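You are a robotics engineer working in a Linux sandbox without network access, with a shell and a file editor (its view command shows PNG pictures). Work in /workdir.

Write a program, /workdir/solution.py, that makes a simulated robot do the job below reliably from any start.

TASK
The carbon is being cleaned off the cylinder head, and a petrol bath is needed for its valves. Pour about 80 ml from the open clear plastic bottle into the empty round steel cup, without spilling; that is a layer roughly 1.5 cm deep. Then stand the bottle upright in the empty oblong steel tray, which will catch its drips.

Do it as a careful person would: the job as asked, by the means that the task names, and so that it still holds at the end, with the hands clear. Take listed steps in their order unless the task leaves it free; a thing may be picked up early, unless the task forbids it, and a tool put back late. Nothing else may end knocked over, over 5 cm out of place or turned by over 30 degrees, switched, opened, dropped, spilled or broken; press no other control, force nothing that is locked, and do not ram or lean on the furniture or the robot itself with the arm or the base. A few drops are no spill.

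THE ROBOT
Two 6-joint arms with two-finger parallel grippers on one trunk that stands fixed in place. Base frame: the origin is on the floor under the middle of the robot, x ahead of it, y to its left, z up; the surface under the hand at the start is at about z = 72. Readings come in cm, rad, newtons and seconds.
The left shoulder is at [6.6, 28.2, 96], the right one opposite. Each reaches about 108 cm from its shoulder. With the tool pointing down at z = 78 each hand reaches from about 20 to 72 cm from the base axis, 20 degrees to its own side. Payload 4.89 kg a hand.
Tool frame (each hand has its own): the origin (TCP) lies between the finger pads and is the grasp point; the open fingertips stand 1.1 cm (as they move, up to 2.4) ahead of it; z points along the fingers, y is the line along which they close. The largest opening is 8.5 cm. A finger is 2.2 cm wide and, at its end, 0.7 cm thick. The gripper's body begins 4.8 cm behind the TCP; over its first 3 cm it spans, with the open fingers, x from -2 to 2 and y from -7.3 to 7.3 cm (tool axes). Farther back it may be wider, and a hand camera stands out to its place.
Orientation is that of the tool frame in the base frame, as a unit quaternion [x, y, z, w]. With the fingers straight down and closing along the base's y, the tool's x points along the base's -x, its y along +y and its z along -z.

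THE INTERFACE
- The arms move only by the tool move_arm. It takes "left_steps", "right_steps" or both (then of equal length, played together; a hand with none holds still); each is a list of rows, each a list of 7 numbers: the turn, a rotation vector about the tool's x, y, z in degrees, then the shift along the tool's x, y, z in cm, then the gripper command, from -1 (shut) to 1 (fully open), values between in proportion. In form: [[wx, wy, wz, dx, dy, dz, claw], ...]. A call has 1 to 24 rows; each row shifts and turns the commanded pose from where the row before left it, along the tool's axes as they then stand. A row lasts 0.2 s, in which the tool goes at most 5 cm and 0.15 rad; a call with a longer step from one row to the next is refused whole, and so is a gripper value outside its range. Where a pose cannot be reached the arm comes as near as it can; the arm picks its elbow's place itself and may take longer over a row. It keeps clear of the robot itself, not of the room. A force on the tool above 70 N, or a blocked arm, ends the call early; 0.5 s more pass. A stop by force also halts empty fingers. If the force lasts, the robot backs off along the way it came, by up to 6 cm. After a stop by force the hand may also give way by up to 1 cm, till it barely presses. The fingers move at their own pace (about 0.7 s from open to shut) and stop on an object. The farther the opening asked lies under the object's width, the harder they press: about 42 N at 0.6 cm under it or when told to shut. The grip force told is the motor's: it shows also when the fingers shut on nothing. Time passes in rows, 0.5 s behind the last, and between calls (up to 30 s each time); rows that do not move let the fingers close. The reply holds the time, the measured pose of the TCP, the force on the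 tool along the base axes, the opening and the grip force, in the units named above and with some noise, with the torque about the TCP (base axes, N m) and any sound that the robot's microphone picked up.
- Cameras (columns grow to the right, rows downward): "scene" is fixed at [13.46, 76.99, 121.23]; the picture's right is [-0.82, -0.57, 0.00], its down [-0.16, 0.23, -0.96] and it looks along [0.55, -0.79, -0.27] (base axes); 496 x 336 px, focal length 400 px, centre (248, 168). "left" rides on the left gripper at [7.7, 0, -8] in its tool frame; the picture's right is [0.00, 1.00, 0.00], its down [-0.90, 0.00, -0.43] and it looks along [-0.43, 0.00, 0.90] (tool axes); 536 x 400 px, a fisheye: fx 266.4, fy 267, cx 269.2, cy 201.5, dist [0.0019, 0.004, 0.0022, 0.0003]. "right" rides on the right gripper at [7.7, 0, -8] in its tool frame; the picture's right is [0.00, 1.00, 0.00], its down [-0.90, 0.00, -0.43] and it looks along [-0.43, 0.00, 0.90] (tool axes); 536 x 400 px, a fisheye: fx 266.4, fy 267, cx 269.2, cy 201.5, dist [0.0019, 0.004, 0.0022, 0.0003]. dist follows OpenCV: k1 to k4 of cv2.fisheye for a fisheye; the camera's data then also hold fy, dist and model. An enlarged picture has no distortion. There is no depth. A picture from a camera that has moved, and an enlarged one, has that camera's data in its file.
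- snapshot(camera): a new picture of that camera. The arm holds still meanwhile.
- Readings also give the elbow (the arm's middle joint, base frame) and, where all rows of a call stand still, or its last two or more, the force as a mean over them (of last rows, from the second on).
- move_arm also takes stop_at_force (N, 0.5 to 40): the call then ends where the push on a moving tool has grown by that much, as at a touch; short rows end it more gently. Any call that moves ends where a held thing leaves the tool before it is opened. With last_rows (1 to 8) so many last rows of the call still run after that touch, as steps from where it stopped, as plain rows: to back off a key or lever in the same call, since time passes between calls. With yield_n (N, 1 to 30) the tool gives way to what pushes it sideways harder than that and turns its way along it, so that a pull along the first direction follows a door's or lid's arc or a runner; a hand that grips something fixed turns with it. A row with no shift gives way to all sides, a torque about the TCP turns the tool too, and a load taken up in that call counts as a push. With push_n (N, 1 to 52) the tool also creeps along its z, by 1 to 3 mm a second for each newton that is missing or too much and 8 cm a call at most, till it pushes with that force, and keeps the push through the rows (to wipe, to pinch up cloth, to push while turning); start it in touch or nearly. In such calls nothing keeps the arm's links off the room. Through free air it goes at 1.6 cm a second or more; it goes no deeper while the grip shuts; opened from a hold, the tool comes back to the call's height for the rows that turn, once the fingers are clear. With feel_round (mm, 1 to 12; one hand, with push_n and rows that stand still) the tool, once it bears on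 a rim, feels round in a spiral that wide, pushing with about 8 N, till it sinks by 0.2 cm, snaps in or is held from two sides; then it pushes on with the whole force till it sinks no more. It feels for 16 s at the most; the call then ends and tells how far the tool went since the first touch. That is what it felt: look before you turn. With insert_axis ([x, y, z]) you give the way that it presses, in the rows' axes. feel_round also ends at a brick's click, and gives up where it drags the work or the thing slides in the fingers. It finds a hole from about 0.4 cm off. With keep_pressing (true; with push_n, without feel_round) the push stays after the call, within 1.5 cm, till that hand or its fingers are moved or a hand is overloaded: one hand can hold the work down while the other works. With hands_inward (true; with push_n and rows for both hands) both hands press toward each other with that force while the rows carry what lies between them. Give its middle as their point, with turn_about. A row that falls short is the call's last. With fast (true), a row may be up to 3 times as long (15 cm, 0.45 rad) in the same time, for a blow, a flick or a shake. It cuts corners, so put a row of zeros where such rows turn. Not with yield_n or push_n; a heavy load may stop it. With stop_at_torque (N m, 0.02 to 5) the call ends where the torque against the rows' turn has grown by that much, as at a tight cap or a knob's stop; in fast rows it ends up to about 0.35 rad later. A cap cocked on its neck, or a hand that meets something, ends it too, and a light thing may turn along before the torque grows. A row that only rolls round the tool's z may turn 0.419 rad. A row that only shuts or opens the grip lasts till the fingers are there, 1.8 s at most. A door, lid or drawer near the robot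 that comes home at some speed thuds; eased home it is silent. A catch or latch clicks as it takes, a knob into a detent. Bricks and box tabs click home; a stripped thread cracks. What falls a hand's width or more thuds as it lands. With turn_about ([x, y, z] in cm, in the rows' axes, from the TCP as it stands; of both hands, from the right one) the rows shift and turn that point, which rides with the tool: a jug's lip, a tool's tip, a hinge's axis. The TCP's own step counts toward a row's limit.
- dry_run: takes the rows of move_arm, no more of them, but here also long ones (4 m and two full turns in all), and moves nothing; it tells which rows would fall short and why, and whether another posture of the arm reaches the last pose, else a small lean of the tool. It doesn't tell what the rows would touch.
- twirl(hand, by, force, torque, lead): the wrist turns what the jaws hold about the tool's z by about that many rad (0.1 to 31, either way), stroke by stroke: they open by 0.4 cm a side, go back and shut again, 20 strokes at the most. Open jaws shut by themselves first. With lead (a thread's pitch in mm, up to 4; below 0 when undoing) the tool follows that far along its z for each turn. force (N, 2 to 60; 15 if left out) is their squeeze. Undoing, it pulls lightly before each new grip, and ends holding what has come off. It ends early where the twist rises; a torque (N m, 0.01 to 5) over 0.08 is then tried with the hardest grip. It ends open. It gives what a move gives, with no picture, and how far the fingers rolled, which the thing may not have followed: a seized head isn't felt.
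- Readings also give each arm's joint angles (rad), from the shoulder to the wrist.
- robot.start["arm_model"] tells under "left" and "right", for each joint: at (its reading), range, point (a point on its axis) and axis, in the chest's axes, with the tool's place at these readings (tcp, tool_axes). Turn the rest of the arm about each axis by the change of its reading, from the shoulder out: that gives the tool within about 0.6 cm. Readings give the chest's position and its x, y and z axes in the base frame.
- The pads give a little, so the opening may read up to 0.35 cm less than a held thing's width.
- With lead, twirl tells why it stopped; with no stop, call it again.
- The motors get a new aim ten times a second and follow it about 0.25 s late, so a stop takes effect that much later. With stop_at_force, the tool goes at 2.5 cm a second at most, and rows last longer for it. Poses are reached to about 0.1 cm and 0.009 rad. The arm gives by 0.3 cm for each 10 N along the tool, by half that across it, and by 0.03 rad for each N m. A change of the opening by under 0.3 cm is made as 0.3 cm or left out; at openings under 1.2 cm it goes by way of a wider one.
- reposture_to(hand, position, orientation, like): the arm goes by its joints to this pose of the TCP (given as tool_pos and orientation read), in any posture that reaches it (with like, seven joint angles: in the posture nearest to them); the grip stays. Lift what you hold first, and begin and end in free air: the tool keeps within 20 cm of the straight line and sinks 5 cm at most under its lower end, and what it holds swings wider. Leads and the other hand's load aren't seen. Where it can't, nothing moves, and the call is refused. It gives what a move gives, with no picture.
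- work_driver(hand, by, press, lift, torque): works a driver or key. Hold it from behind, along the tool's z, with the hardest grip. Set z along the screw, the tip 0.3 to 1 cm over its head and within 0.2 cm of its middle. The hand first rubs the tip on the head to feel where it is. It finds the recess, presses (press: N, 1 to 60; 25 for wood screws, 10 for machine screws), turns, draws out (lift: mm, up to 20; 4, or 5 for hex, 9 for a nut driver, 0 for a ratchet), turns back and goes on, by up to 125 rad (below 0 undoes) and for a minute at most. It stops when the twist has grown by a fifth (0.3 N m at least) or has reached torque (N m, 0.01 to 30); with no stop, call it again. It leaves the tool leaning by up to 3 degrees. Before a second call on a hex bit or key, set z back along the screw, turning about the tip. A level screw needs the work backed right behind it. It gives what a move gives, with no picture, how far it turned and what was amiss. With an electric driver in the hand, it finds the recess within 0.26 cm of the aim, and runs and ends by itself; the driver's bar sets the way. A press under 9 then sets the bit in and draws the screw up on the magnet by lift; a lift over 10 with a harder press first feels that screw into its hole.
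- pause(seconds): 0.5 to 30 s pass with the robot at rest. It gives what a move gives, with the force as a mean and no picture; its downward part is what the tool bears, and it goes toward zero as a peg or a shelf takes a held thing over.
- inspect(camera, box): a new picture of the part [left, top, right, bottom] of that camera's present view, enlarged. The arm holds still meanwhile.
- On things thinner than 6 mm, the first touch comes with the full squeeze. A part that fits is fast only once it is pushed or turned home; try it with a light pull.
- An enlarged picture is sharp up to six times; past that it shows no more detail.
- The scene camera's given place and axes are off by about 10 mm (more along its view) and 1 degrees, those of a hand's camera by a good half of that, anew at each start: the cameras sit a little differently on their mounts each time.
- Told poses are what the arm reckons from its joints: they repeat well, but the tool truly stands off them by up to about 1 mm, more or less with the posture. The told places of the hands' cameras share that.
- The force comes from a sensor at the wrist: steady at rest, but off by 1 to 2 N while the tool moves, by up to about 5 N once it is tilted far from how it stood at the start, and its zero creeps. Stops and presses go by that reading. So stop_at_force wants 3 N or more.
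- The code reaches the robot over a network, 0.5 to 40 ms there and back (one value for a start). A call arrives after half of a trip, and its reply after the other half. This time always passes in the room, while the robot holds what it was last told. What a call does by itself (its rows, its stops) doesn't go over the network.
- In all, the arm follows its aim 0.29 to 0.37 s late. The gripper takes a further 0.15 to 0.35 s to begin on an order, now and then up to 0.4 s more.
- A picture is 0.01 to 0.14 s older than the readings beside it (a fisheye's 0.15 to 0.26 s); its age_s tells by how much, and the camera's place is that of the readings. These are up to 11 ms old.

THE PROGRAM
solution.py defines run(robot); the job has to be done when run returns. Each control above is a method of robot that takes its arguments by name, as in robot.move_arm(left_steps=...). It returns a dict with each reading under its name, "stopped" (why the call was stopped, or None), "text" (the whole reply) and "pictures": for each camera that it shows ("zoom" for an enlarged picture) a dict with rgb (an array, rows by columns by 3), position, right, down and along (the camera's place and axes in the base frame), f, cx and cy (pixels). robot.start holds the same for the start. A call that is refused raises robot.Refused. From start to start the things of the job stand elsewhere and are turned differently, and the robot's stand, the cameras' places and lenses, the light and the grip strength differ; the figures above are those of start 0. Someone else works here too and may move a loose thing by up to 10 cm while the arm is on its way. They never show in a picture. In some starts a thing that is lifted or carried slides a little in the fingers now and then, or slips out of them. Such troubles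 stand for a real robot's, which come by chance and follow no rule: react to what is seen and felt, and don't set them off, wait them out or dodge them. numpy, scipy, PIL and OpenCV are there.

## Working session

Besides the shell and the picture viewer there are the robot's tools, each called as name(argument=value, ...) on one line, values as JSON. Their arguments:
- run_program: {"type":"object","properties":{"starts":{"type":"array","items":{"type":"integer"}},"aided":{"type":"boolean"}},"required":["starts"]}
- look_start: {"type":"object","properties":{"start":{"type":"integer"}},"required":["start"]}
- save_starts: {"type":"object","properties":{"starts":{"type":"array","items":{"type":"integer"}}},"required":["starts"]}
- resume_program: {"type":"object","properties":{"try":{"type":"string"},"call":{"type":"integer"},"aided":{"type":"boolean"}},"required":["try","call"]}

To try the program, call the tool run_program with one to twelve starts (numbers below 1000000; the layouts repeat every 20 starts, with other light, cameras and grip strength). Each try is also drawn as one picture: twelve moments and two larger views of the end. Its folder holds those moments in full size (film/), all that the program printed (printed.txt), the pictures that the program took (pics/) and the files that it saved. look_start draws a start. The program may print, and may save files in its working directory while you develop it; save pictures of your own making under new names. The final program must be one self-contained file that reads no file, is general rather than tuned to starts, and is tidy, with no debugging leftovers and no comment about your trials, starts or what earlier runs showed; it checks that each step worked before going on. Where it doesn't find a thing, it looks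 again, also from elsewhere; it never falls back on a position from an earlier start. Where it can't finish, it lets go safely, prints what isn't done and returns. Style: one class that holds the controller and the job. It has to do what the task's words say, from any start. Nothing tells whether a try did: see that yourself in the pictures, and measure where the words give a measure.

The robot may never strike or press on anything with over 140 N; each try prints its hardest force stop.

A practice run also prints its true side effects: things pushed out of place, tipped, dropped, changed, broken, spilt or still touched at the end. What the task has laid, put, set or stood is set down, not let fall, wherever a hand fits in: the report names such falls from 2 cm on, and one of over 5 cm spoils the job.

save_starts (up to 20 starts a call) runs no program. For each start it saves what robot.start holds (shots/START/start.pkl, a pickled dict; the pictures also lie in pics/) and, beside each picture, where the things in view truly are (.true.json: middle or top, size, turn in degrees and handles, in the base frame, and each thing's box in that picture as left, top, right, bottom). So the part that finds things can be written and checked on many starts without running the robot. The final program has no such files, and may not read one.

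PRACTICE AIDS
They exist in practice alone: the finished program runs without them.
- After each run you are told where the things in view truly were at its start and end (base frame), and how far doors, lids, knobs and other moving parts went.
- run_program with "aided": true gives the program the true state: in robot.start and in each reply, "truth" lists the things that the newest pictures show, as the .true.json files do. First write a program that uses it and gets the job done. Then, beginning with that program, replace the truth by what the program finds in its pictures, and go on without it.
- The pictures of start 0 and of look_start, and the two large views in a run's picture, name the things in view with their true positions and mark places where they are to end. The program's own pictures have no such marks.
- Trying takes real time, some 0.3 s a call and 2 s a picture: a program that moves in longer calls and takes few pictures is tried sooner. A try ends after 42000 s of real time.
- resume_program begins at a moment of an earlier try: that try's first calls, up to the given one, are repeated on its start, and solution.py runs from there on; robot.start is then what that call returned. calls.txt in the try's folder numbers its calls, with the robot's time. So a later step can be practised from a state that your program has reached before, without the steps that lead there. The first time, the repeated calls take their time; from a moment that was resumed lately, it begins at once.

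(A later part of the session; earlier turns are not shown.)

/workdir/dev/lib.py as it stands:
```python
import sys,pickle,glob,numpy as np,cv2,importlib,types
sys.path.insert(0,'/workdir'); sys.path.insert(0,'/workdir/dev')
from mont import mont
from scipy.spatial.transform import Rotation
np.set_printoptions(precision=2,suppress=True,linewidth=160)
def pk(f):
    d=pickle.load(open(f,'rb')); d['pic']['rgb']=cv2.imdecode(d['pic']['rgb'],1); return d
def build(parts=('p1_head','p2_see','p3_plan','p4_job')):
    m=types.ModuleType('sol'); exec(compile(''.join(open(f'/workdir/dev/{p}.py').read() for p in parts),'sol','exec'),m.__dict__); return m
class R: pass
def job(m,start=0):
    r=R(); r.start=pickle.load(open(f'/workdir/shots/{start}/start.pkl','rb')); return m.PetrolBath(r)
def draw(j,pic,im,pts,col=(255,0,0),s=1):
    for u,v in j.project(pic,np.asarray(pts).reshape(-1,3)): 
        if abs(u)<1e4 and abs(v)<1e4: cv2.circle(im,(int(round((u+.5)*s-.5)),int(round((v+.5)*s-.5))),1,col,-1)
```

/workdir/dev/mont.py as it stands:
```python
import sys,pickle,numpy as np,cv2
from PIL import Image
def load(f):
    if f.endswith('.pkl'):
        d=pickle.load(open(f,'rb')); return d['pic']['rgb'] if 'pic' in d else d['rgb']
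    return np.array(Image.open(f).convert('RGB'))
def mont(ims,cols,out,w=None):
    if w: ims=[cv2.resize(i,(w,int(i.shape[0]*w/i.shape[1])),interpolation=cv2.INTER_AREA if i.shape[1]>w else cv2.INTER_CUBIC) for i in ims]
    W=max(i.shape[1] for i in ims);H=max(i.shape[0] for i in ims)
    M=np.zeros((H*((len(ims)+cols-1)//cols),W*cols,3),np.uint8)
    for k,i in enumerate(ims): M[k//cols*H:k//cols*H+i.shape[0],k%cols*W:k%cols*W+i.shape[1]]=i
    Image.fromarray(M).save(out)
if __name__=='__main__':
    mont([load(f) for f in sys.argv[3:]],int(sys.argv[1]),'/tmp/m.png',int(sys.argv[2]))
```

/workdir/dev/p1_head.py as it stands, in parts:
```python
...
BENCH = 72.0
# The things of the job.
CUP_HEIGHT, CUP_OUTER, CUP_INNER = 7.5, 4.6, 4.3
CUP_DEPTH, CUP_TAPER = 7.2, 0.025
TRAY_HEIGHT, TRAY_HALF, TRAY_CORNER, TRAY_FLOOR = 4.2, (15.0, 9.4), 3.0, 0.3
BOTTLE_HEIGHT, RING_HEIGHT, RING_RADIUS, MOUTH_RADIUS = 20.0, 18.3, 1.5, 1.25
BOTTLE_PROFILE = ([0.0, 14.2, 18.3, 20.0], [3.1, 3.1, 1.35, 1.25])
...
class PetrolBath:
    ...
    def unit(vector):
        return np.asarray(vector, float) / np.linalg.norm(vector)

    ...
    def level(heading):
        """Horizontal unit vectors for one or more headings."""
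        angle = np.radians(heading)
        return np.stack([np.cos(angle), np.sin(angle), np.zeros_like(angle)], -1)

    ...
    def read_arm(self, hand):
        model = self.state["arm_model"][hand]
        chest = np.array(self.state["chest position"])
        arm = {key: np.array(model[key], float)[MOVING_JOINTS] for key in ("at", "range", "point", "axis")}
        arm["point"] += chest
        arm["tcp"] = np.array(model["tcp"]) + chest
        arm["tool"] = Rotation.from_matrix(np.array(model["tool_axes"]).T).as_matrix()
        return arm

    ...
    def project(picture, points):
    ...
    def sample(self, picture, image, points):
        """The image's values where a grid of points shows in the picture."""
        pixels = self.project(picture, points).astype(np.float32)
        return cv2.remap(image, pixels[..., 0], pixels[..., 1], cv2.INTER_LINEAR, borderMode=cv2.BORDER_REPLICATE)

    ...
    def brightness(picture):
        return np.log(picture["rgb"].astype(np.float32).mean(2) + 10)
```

View /tmp/m.png

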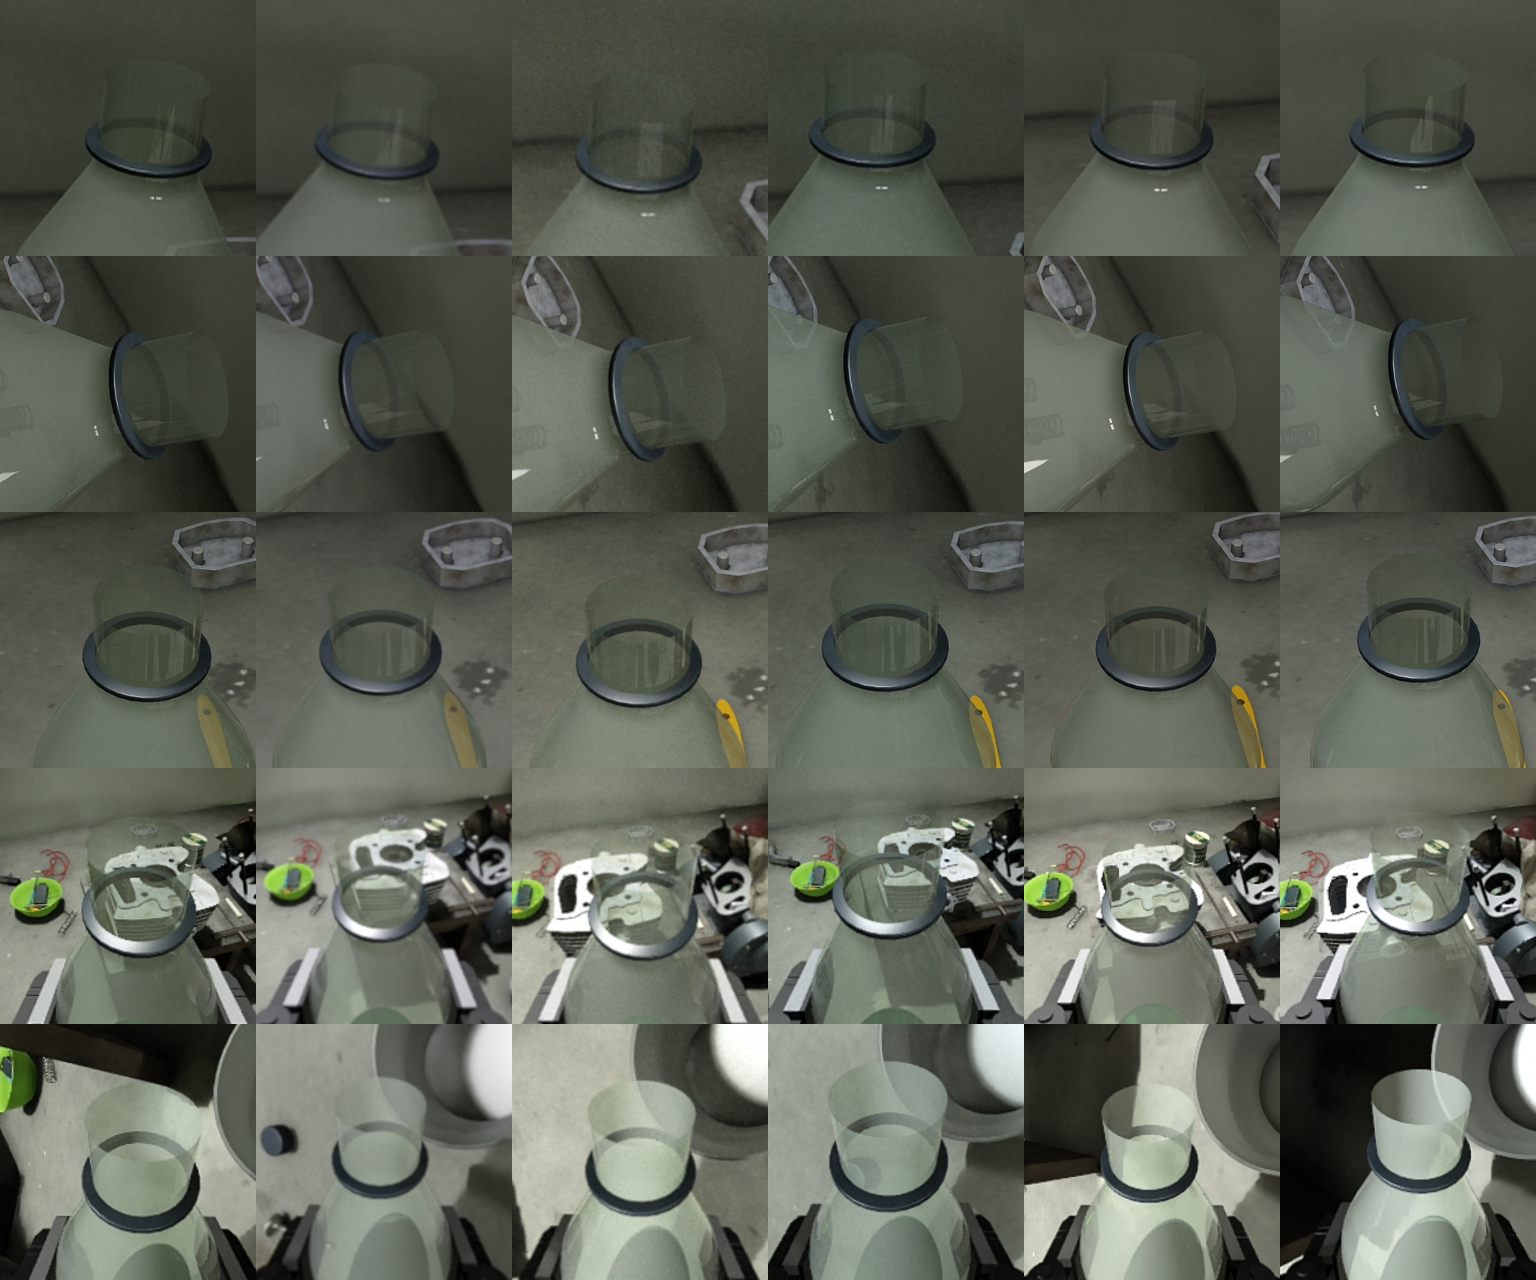

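```bash
cd /workdir; cp dev/p2_see.py dev/p2_old.py; cat > dev/p2_see.py <<'E'

    def ring_colour(self, picture):
        """High where the picture is dark and blue, like the ring on the bottle's neck."""
        red, green, blue = np.log(picture["rgb"].astype(np.float32) + 15).transpose(2, 0, 1)
        return 2.0 * (blue - (red + 2 * green) / 3) - 0.5 * self.brightness(picture)

    def edge_field(self, picture, image, region, height, step):
        """The directions of the picture's edges, as doubled angles, laid on a level plane.

        A region is its lowest and its highest corner. Returns the plane's points and the field.
        """
        x, y = np.meshgrid(*(np.arange(low, high, step) for low, high in zip(*region)))
        points = np.stack([x, y, np.full_like(x, height)], -1)
        flat = cv2.GaussianBlur(self.sample(picture, image, points), (0, 0), 0.8)
        slope = cv2.Sobel(flat, cv2.CV_32F, 1, 0) / 8 + 1j * cv2.Sobel(flat, cv2.CV_32F, 0, 1) / 8
        return points, slope ** 2 / (np.abs(slope) ** 2 + 0.02 ** 2) * self.in_view(picture, points)

    def in_view(self, picture, points):
        pixels = self.project(picture, points)
        return ((pixels > 1) & (pixels < np.array(picture["rgb"].shape[1::-1]) - 2)).all(-1)

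    @staticmethod
    def match_outline(field, step, outside, thickness):
        """How well the edges follow an outline, for each place of its middle.

        The function `outside` gives the signed distance from the outline.
        """
        extent = next(n for n in range(1, 200) if outside(np.array([[n, 0], [0, n], [n, n]]) * step).min() > 4 * thickness)
        distance = outside(np.stack(np.meshgrid(*[np.arange(-extent, extent + 1) * step] * 2), -1))
        weight = np.exp(-0.5 * (distance / thickness) ** 2)
        kernel = weight / weight.sum() * np.exp(2j * np.arctan2(*np.gradient(distance)))
        return sum(cv2.filter2D(part(field), -1, part(kernel), borderType=cv2.BORDER_CONSTANT)
                   for part in (np.real, np.imag))

    @staticmethod
    def peaks(points, score, count):
        """The highest local maxima, as pairs of score and point."""
        rows, columns = np.nonzero(score == cv2.dilate(score, np.ones((15, 15), np.uint8)))
        order = np.argsort(-score[rows, columns])[:count]
        return [(float(score[row, column]), points[row, column]) for row, column in zip(rows[order], columns[order])]

    def cup_candidates(self, picture, region):
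        points, field = self.edge_field(picture, self.brightness(picture), region, BENCH + CUP_HEIGHT, 0.2)
        score = self.match_outline(field, 0.2, lambda xy: np.linalg.norm(xy, axis=-1) - CUP_RIM, 0.2)
        return self.peaks(points, score, 3)

    def best_tray(self, picture, region):
        """Score, middle of the rim and heading of the best match for the tray."""
        points, field = self.edge_field(picture, self.brightness(picture), region, BENCH + TRAY_HEIGHT, 0.3)
        matches = []
        for heading in np.arange(-90.0, 90.0, 3.0):
            score = self.match_outline(field, 0.3, lambda xy: self.outside_tray(xy, heading) + 0.3, 0.4)
            matches.append((*self.peaks(points, score, 1)[0], heading))
        return max(matches, key=lambda match: match[0])

    def outside_tray(self, offsets, heading):
        """How far points lie outside the tray's rim, given their offsets from its middle."""
        local = offsets[..., :2] @ self.level(np.array([heading, heading + 90]))[:, :2].T
        beyond = np.abs(local) - TRAY_HALF + TRAY_CORNER
        return np.linalg.norm(np.maximum(beyond, 0), axis=-1) + np.minimum(beyond.max(-1), 0) - TRAY_CORNER

    def ring_candidates(self, picture, region):
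        """Places at any height above the bench where the ring of a standing bottle may be."""
        image, found = self.ring_colour(picture), []
        drop = picture["position"][2] - BENCH - RING_HEIGHT
        while drop > 12.0:
            points, field = self.edge_field(picture, image, region, picture["position"][2] - drop, 0.14)
            score = self.match_outline(field, 0.14, lambda xy: np.linalg.norm(xy, axis=-1) - RING_RADIUS, 0.2)
            found += self.peaks(points, score, 10)
            drop /= 1.1
        return sorted(found, key=lambda item: -item[0])
E
python3 - <<'E'
s=open('/workdir/dev/p1_head.py').read()
s=s.replace("CUP_HEIGHT, CUP_OUTER, CUP_INNER = 7.5, 4.6, 4.3","CUP_HEIGHT, CUP_OUTER, CUP_RIM, CUP_INNER = 7.5, 4.6, 4.45, 4.35").replace("20.0, 18.3, 1.5, 1.25","20.0, 18.3, 1.42, 1.25")
open('/workdir/dev/p1_head.py','w').write(s)
E
cat >> dev/lib.py <<'E'
def runs(pat='runs/00[678]_*'): return sorted(glob.glob(pat))
def tagged(r,tag): return [pk(f) for f in sorted(glob.glob(f'{r}/*_{tag}.pk'))]
def shot_truth(s):
    import json; T={}
    for f in glob.glob(f'/workdir/shots/{s}/**/*.true.json',recursive=True):
        d=json.load(open(f))
        for t in (d if isinstance(d,list) else d.get('things',d)): T[t['name']]=t
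    return T
def cup_of(T): return np.array([*T['steel rinsing cup']['centre'][:2],79.5])
def ring_of(T): return np.array(T['petrol bottle']['centre'])+[0,0,8.3]
def tray_of(T): return np.array([*T['wash tray']['top'][:2],76.2])
E
cat > /tmp/a.py <<'E'
import sys,time; sys.path.insert(0,'/workdir/dev')
from lib import *
m=build(); j=job(m); REG=((18,-50),(80,55))
def cupt(name,p,c):
    C=j.cup_candidates(p,REG); vis=j.in_view(p,c+4.5*j.level(np.arange(0,360,10.))).mean()
    t=[s for s,q in C if np.linalg.norm(q-c)<2.5]; f=[s for s,q in C if np.linalg.norm(q-c)>=2.5]
    return f"{name} v{vis:.1f} {max(t+[0]):.2f}/{max(f):.2f}"
def trayt(name,p,c):
    s,q,h=j.best_tray(p,REG); return f"{name} {s:.2f} e{np.linalg.norm(q-c):.1f} h{h:.0f}"
for s in range(20):
    P=pickle.load(open(f'shots/{s}/start.pkl','rb'))['pictures']; T=shot_truth(s); t=time.time()
    print(s,cupt('L',P['left'],cup_of(T)),'|',cupt('R',P['right'],cup_of(T)),'|',trayt('R',P['right'],tray_of(T)),'|',trayt('L',P['left'],tray_of(T)),f'{time.time()-t:.1f}s')
for r in runs():
    c=tagged(r,'cup'); t=tagged(r,'tray'); h=tagged(r,'hold')
    if len(c)<2: continue
    T=c[1]['truth']
    print(r[5:],cupt('W',c[1]['pic'],cup_of(T)),'|',cupt('rdy',h[3]['pic'],cup_of(T)),'|',cupt('low',h[4]['pic'],cup_of(T)),'|',trayt('R',t[1]['pic'],tray_of(T)),'|',trayt('L',h[-2]['pic'],tray_of(T)))
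E
python3 /tmp/a.py
```

```text
0 L v1.0 0.87/0.82 | R v1.0 0.87/0.67 | R 0.77 e1.2 h0 | L 0.63 e1.5 h0 1.3s
1 L v1.0 0.85/0.71 | R v1.0 0.88/0.75 | R 0.80 e0.3 h0 | L 0.71 e1.3 h0 1.3s
2 L v1.0 0.81/0.77 | R v1.0 0.00/0.84 | R 0.67 e1.6 h0 | L 0.62 e1.3 h0 1.4s
3 L v0.4 0.36/0.34 | R v1.0 0.84/0.63 | R 0.80 e2.3 h0 | L 0.70 e3.2 h0 1.4s
4 L v1.0 0.84/0.39 | R v1.0 0.88/0.77 | R 0.79 e0.1 h0 | L 0.61 e3.9 h0 1.5s
5 L v1.0 0.78/0.80 | R v1.0 0.89/0.70 | R 0.87 e0.6 h0 | L 0.69 e1.4 h0 1.4s
6 L v1.0 0.82/0.65 | R v1.0 0.84/0.66 | R 0.83 e0.6 h0 | L 0.59 e4.1 h0 1.4s
7 L v1.0 0.76/0.77 | R v1.0 0.83/0.66 | R 0.83 e0.4 h0 | L 0.63 e1.2 h0 1.4s
8 L v1.0 0.76/0.41 | R v1.0 0.81/0.49 | R 0.80 e1.0 h0 | L 0.65 e3.8 h0 1.4s
9 L v1.0 0.83/0.63 | R v1.0 0.87/0.77 | R 0.80 e1.0 h0 | L 0.70 e1.6 h0 1.4s
10 L v1.0 0.75/0.38 | R v1.0 0.69/0.55 | R 0.79 e0.5 h0 | L 0.69 e2.1 h0 1.4s
11 L v1.0 0.83/0.75 | R v1.0 0.87/0.65 | R 0.83 e0.7 h0 | L 0.62 e3.7 h0 1.4s
12 L v0.9 0.68/0.41 | R v1.0 0.65/0.46 | R 0.87 e0.9 h0 | L 0.66 e1.7 h0 1.4s
13 L v1.0 0.79/0.67 | R v1.0 0.81/0.75 | R 0.84 e0.6 h0 | L 0.64 e2.2 h0 1.4s
14 L v1.0 0.83/0.51 | R v1.0 0.89/0.73 | R 0.79 e0.9 h0 | L 0.61 e3.1 h0 1.4s
15 L v1.0 0.86/0.67 | R v1.0 0.87/0.70 | R 0.81 e1.0 h0 | L 0.61 e4.4 h0 1.3s
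16 L v1.0 0.89/0.80 | R v1.0 0.83/0.71 | R 0.85 e0.4 h0 | L 0.64 e4.6 h0 1.4s
17 L v1.0 0.77/0.68 | R v1.0 0.81/0.77 | R 0.86 e0.3 h0 | L 0.57 e1.9 h-3 1.3s
18 L v1.0 0.83/0.74 | R v1.0 0.87/0.65 | R 0.77 e0.4 h0 | L 0.67 e0.6 h0 1.3s
19 L v1.0 0.77/0.80 | R v1.0 0.85/0.73 | R 0.83 e1.1 h0 | L 0.62 e0.7 h0 1.2s
006_start14 W v1.0 0.86/0.43 | rdy v1.0 0.68/0.47 | low v1.0 0.42/0.50 | R 0.68 e0.8 h0 | L 0.32 e12.3 h-45
006_start3 W v1.0 0.62/0.45 | rdy v1.0 0.71/0.70 | low v1.0 0.54/0.53 | R 0.66 e3.0 h0 | L 0.43 e15.3 h-48
007_start20 W v1.0 0.86/0.53 | rdy v1.0 0.85/0.43 | low v0.9 0.65/0.34 | R 0.69 e4.3 h0 | L 0.34 e7.5 h-45
007_start21 W v1.0 0.81/0.50 | rdy v1.0 0.87/0.45 | low v0.9 0.72/0.38 | R 0.70 e3.2 h0 | L 0.38 e13.6 h-45
007_start22 W v1.0 0.87/0.60 | rdy v1.0 0.72/0.38 | low v0.8 0.54/0.44 | R 0.69 e0.9 h0 | L 0.39 e17.0 h-45
007_start24 W v1.0 0.80/0.43 | rdy v1.0 0.82/0.41 | low v0.9 0.35/0.50 | R 0.69 e1.3 h0 | L 0.34 e39.1 h15
008_start25 W v1.0 0.87/0.62 | rdy v1.0 0.84/0.46 | low v0.9 0.60/0.44 | R 0.72 e0.4 h0 | L 0.38 e11.6 h-45
008_start27 W v1.0 0.81/0.43 | rdy v1.0 0.80/0.51 | low v0.9 0.69/0.45 | R 0.70 e3.1 h0 | L 0.37 e13.7 h-45
008_start28 W v1.0 0.84/0.47 | rdy v1.0 0.78/0.60 | low v0.9 0.58/0.47 | R 0.70 e0.9 h0 | L 0.35 e14.1 h-45
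008_start29 W v1.0 0.84/0.63 | rdy v1.0 0.81/0.40 | low v0.8 0.57/0.46 | R 0.69 e4.3 h0 | L 0.37 e22.7 h-45
008_start30 W v1.0 0.72/0.46 | rdy v1.0 0.81/0.59 | low v0.8 0.57/0.39 | R 0.68 e4.0 h0 | L 0.37 e12.5 h-45
008_start31 W v1.0 0.83/0.48 | rdy v1.0 0.87/0.45 | low v1.0 0.72/0.43 | R 0.68 e3.7 h0 | L 0.35 e15.5 h-45
008_start32 W v1.0 0.74/0.43 | rdy v1.0 0.82/0.48 | low v0.8 0.52/0.44 | R 0.72 e0.8 h0 | L 0.39 e12.7 h-39
008_start33 W v1.0 0.89/0.60 | rdy v1.0 0.73/0.46 | low v0.8 0.55/0.56 | R 0.73 e3.5 h0 | L 0.34 e18.6 h-45
008_start35 W v1.0 0.78/0.49 | rdy v1.0 0.80/0.43 | low v1.0 0.66/0.46 | R 0.68 e1.9 h0 | L 0.35 e15.5 h-45
008_start36 W v1.0 0.87/0.57 | rdy v1.0 0.69/0.38 | low v0.8 0.41/0.47 | R 0.71 e3.4 h0 | L 0.37 e17.9 h-45
008_start37 W v1.0 0.85/0.47 | rdy v1.0 0.70/0.48 | low v0.9 0.47/0.48 | R 0.71 e3.7 h0 | L 0.34 e15.8 h-45
008_start38 W v1.0 0.82/0.45 | rdy v1.0 0.85/0.49 | low v0.9 0.76/0.46 | R 0.70 e1.7 h0 | L 0.38 e24.8 h-45
```

```bash
cd /workdir; cat > /tmp/a.py <<'E'
import sys,time; sys.path.insert(0,'/workdir/dev')
from lib import *
m=build(); j=job(m); ims=[]
def flat(p,c,hx,hy,st):
    x,y=np.meshgrid(np.arange(-hx,hx,st),np.arange(hy,-hy,-st)); return j.sample(p,p['rgb'],c+np.stack([x,y,0*x],-1))
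for r in ('007_start20','008_start29','008_start25','008_start30'):
    for d in tagged('runs/'+r,'tray'):
        c=tray_of(d['truth']); im=flat(d['pic'],c,20,15,.1); s,q,h=j.best_tray(d['pic'],((18,-50),(80,55))); print(r,q-c)
        x,y=np.meshgrid(np.arange(-20,20,.1),np.arange(15,-15,-.1)); o=j.outside_tray(np.stack([x,y],-1),0.)
        im[(abs(o)<.06)&((np.round(x*10+y*10)%10)<3)]=(255,0,0); ims.append(im)
for s in (2,5,19,0):
    P=pickle.load(open(f'shots/{s}/start.pkl','rb'))['pictures']; p=P['right' if s==2 else 'left']; im=p['rgb'].copy()
    for sc,q in j.cup_candidates(p,((18,-50),(80,55))): draw(j,p,im,q+4.45*j.level(np.arange(0,360,20.))); print(s,round(sc,2),q)
    ims.append(im)
mont(ims,4,'/tmp/m.png',400)
E
python3 /tmp/a.py
```

```text
007_start20 [-0.3  0.3  0. ]
007_start20 [ 0.9 -4.2  0. ]
008_start29 [ 0.5 -0.4  0. ]
008_start29 [ 0.5 -4.3  0. ]
008_start25 [-0.3  0.4  0. ]
008_start25 [-0.3 -0.2  0. ]
008_start30 [-0.1 -0.4  0. ]
008_start30 [-0.4 -4.   0. ]
2 0.84 [59.8  8.2 79.5]
2 0.6 [57.2  2.4 79.5]
2 0.45 [ 54.2 -20.8  79.5]
5 0.8 [57.6 13.8 79.5]
5 0.78 [61.2 12.8 79.5]
5 0.42 [ 39.6 -12.6  79.5]
19 0.8 [56.2  8.2 79.5]
19 0.77 [60.4  8.  79.5]
19 0.37 [ 34.6 -13.8  79.5]
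0 0.87 [65.  30.  79.5]
0 0.82 [61.6 30.  79.5]
0 0.38 [40.4 -1.8 79.5]
```

View /tmp/m.png

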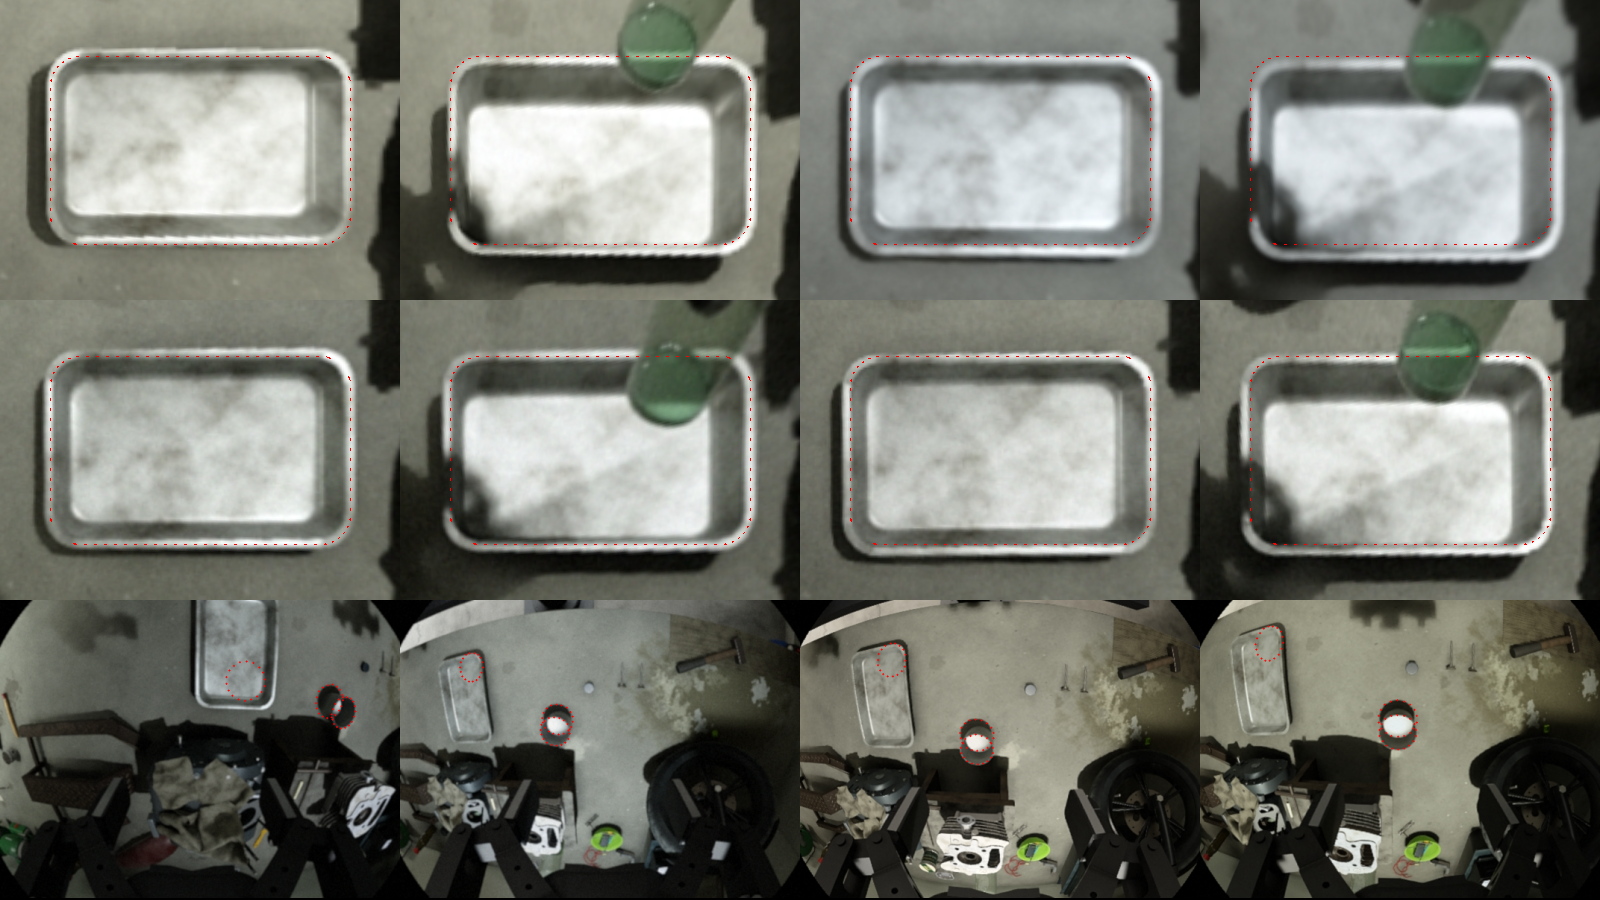

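```bash
cd /workdir; python3 - <<'E'
s=open('dev/p2_see.py').read()
a=s.index("    def cup_candidates"); b=s.index("    def outside_tray")
s=s[:a]+'''    def match_circle(self, picture, image, region, height, radius, step):
        points, field = self.edge_field(picture, image, region, height, step)
        return points, self.match_outline(field, step, lambda xy: np.linalg.norm(xy, axis=-1) - radius, 0.2)

    def cup_candidates(self, picture, region):
        """Places where both the rim and the foot of the cup may show."""
        image = self.brightness(picture)
        points, rim = self.match_circle(picture, image, region, BENCH + CUP_HEIGHT, CUP_RIM, 0.2)
        _, foot = self.match_circle(picture, image, region, BENCH, CUP_INNER, 0.2)
        return self.peaks(points, 0.65 * rim + 0.35 * foot, 3)

    def best_tray(self, picture, region):
        """Score, middle of the rim and heading of the best match for the tray's rim and floor."""
        image, matches = self.brightness(picture), []
        points, rim = self.edge_field(picture, image, region, BENCH + TRAY_HEIGHT, 0.3)
        _, floor = self.edge_field(picture, image, region, BENCH + TRAY_FLOOR, 0.3)
        for heading in np.arange(-90.0, 90.0, 3.0):
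            score = (0.6 * self.match_outline(rim, 0.3, lambda xy: self.outside_tray(xy, heading), 0.4)
                     + 0.4 * self.match_outline(floor, 0.3, lambda xy: self.outside_tray(xy, heading) + TRAY_WALL, 0.4))
            matches.append((*self.peaks(points, score, 1)[0], heading))
        return max(matches, key=lambda match: match[0])

'''+s[b:]
s=s.replace('''            points, field = self.edge_field(picture, image, region, picture["position"][2] - drop, 0.14)
            score = self.match_outline(field, 0.14, lambda xy: np.linalg.norm(xy, axis=-1) - RING_RADIUS, 0.2)
            found += self.peaks(points, score, 10)
''','''            height = picture["position"][2] - drop
            found += self.peaks(*self.match_circle(picture, image, region, height, RING_RADIUS, 0.14), 10)
''')
open('dev/p2_see.py','w').write(s)
s=open('dev/p1_head.py').read()
s=s.replace("TRAY_HEIGHT, TRAY_HALF, TRAY_CORNER, TRAY_FLOOR = 4.2, (15.0, 9.4), 3.0, 0.3","TRAY_HEIGHT, TRAY_FLOOR, TRAY_HALF, TRAY_CORNER, TRAY_WALL = 4.2, 0.3, (15.1, 9.6), 3.5, 2.1")
open('dev/p1_head.py','w').write(s)
E
cat > /tmp/a.py <<'E'
import sys,time; sys.path.insert(0,'/workdir/dev')
from lib import *
m=build(); j=job(m); REG=((18,-50),(80,55))
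def cupt(p,c):
    C=j.cup_candidates(p,REG); t=[s for s,q in C if np.linalg.norm(q-c)<2.8]; f=[s for s,q in C if np.linalg.norm(q-c)>=2.8]
    return max(t+[0]),max(f)
def trayt(p,c):
    s,q,h=j.best_tray(p,REG); return s,np.linalg.norm(q-c),h
from collections import defaultdict
D=defaultdict(list)
for s in range(20):
    P=pickle.load(open(f'shots/{s}/start.pkl','rb'))['pictures']; T=shot_truth(s)
    for h in('left','right'): D['cup '+h].append(cupt(P[h],cup_of(T))); D['tray '+h].append(trayt(P[h],tray_of(T)))
    D['notray'].append(j.best_tray(P['left'],((18,10),(80,55)))[::2])
for r in runs():
    c=tagged(r,'cup'); t=tagged(r,'tray'); h=tagged(r,'hold')
    if len(c)<2: continue
    T=c[1]['truth']
    D['cup W'].append(cupt(c[1]['pic'],cup_of(T))); D['cup rdy'].append(cupt(h[3]['pic'],cup_of(T))); D['cup low'].append(cupt(h[4]['pic'],cup_of(T))); D['tray end'].append(trayt(t[1]['pic'],tray_of(T)))
for k,v in D.items():
    print(k); 
    for row in np.array(v).T[:2]: print('   ',row)
E
python3 /tmp/a.py
cat > /tmp/b.py <<'E'
import sys,time; sys.path.insert(0,'/workdir/dev')
from lib import *
m=build(); j=job(m); REG=((55,-25),(110,55))
for r in runs():
    d=tagged(r,'far')[0]; p=d['pic']; c=ring_of(d['truth']); t=time.time(); C=j.ring_candidates(p,REG)
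    ang=[np.degrees(np.arccos(j.unit(q-p['position'])@j.unit(c-p['position']))) for s,q in C]
    k=next((i for i,a in enumerate(ang) if a<2),None)
    print(r[5:],k,k is not None and f"{C[k][0]:.2f} {C[k][1]-c}",f"top {C[0][0]:.2f} {C[0][1]} {time.time()-t:.1f}s")
E
python3 /tmp/b.py
```

```text
cup left
    [0.83 0.8  0.79 0.34 0.77 0.76 0.74 0.74 0.7  0.79 0.65 0.82 0.61 0.74 0.77 0.82 0.83 0.74 0.8  0.77]
    [0.57 0.53 0.5  0.27 0.26 0.5  0.42 0.53 0.25 0.46 0.35 0.29 0.25 0.44 0.3  0.46 0.55 0.43 0.28 0.53]
tray left
    [0.62 0.65 0.6  0.65 0.58 0.63 0.59 0.62 0.58 0.64 0.65 0.58 0.64 0.61 0.6  0.59 0.54 0.57 0.63 0.61]
    [1.27 0.89 0.22 2.65 0.22 0.91 0.6  1.03 0.8  1.57 1.49 0.71 1.2  2.11 1.61 0.73 2.88 0.92 0.45 0.73]
cup right
    [0.69 0.81 0.67 0.76 0.82 0.75 0.73 0.72 0.71 0.79 0.67 0.76 0.6  0.75 0.82 0.78 0.67 0.75 0.77 0.75]
    [0.42 0.51 0.4  0.42 0.48 0.45 0.4  0.42 0.34 0.5  0.35 0.39 0.35 0.49 0.51 0.45 0.43 0.51 0.39 0.49]
tray right
    [0.78 0.8  0.67 0.73 0.78 0.85 0.82 0.82 0.79 0.74 0.77 0.78 0.84 0.84 0.79 0.8  0.84 0.85 0.78 0.81]
    [1.08 0.14 1.49 0.28 0.57 0.63 0.67 0.61 0.5  1.   0.45 1.   0.92 0.5  0.51 0.81 0.32 0.4  0.71 1.22]
notray
    [0.2  0.22 0.2  0.21 0.22 0.18 0.2  0.17 0.16 0.16 0.2  0.19 0.16 0.16 0.16 0.22 0.16 0.13 0.2  0.21]
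    [ 78.  -9.  27. -12. -12. -57.  24.  12. -54. -12.  81.  -6.  78. -18. -12. -12. -45.  48.  -9.  30.]
cup W
    [0.74 0.57 0.73 0.71 0.75 0.67 0.75 0.66 0.76 0.72 0.65 0.74 0.59 0.75 0.72 0.8  0.72 0.74]
    [0.36 0.3  0.3  0.32 0.41 0.3  0.37 0.32 0.31 0.37 0.39 0.34 0.28 0.38 0.38 0.34 0.36 0.32]
cup rdy
    [0.7  0.66 0.84 0.85 0.72 0.78 0.81 0.81 0.71 0.79 0.75 0.84 0.76 0.73 0.79 0.64 0.72 0.82]
    [0.37 0.54 0.3  0.28 0.36 0.33 0.32 0.35 0.5  0.3  0.47 0.32 0.44 0.32 0.31 0.33 0.3  0.34]
cup low
    [0.5  0.47 0.69 0.75 0.56 0.45 0.62 0.73 0.57 0.6  0.62 0.71 0.55 0.59 0.66 0.42 0.51 0.74]
    [0.38 0.38 0.21 0.24 0.27 0.29 0.29 0.24 0.33 0.31 0.28 0.29 0.25 0.3  0.3  0.33 0.29 0.33]
tray end
    [0.7  0.57 0.73 0.7  0.7  0.72 0.71 0.71 0.69 0.69 0.69 0.66 0.73 0.67 0.7  0.66 0.75 0.62]
    [0.51 1.61 0.6  1.02 1.1  1.6  0.36 1.03 0.76 1.32 0.81 0.57 1.3  0.2  1.64 1.03 0.61 1.7 ]
006_start14 92 0.43 [-4.82  1.46  3.85] top 0.87 [88.04  8.32 90.3 ] 0.6s
006_start3 62 0.49 [13.94 -5.54 -9.14] top 0.87 [86.36  7.9  90.3 ] 0.6s
007_start20 56 0.51 [-9.4   1.08  5.38] top 0.91 [93.64 14.9  90.3 ] 0.5s
007_start21 40 0.49 [12.82 -2.88 -6.42] top 0.90 [88.04  9.02 90.3 ] 0.5s
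007_start22 87 0.45 [16.32 -6.42 -9.14] top 0.88 [87.9   2.72 90.3 ] 0.5s
007_start24 55 0.49 [-8.04  2.16  5.36] top 0.91 [86.92  8.18 90.3 ] 0.5s
007_start25 119 0.40 [-8.    2.54  3.83] top 0.91 [92.38  2.02 90.3 ] 0.5s
007_start27 98 0.43 [-6.32  2.02  3.82] top 0.91 [94.2   9.02 90.3 ] 0.5s
008_start25 67 0.48 [11.32 -4.88 -6.43] top 0.91 [92.38  2.16 90.3 ] 0.6s
008_start27 112 0.41 [-9.4   2.72  5.36] top 0.90 [94.06  9.02 90.3 ] 0.5s
008_start28 None False top 0.83 [92.8   3.28 90.3 ] 0.5s
008_start29 124 0.38 [-4.12  1.6   2.15] top 0.88 [86.78  9.58 90.3 ] 0.5s
008_start30 106 0.42 [-4.96  1.46  2.17] top 0.82 [85.8   9.44 90.3 ] 0.6s
008_start31 54 0.48 [-5.66  2.02  3.84] top 0.87 [87.76  9.3  90.3 ] 0.5s
008_start32 59 0.47 [12.16 -2.04 -6.43] top 0.88 [93.22  9.86 90.3 ] 0.5s
008_start33 103 0.45 [-8.14  2.3   3.82] top 0.87 [92.94  9.58 90.3 ] 0.5s
008_start35 55 0.48 [14.92 -4.14 -9.13] top 0.89 [87.2   9.02 90.3 ] 0.5s
008_start36 113 0.37 [-7.44  1.74  3.38] top 0.81 [93.78  9.16 90.3 ] 0.6s
008_start37 55 0.48 [-7.58  1.88  3.81] top 0.90 [93.5   8.88 90.3 ] 0.5s
008_start38 None False top 0.86 [86.92  9.44 90.3 ] 0.5s
```

```bash
cd /workdir; cat > /tmp/a.py <<'E'
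import sys,time; sys.path.insert(0,'/workdir/dev')
from lib import *
m=build(); j=job(m); A=[];B=[];C=[]
for r in runs('runs/008_*')[::2]:
    p=tagged(r,'far')[0]['pic']; im=p['rgb'][90:270,220:400]; L=np.log(cv2.GaussianBlur(im.astype(np.float32),(0,0),.7)+15)
    g=L[...,1]-(L[...,0]+L[...,2])/2; b=L[...,2]-(L[...,0]+2*L[...,1])/3
    f=lambda x,s:np.repeat(np.clip(128+(x-np.median(x))*s,0,255).astype(np.uint8)[...,None],3,2)
    A.append(im);B.append(f(g,1500));C.append(f(b,900))
mont(A+B+C,6,'/tmp/m.png',300)
E
python3 /tmp/a.py
```

```text
(no output)
```

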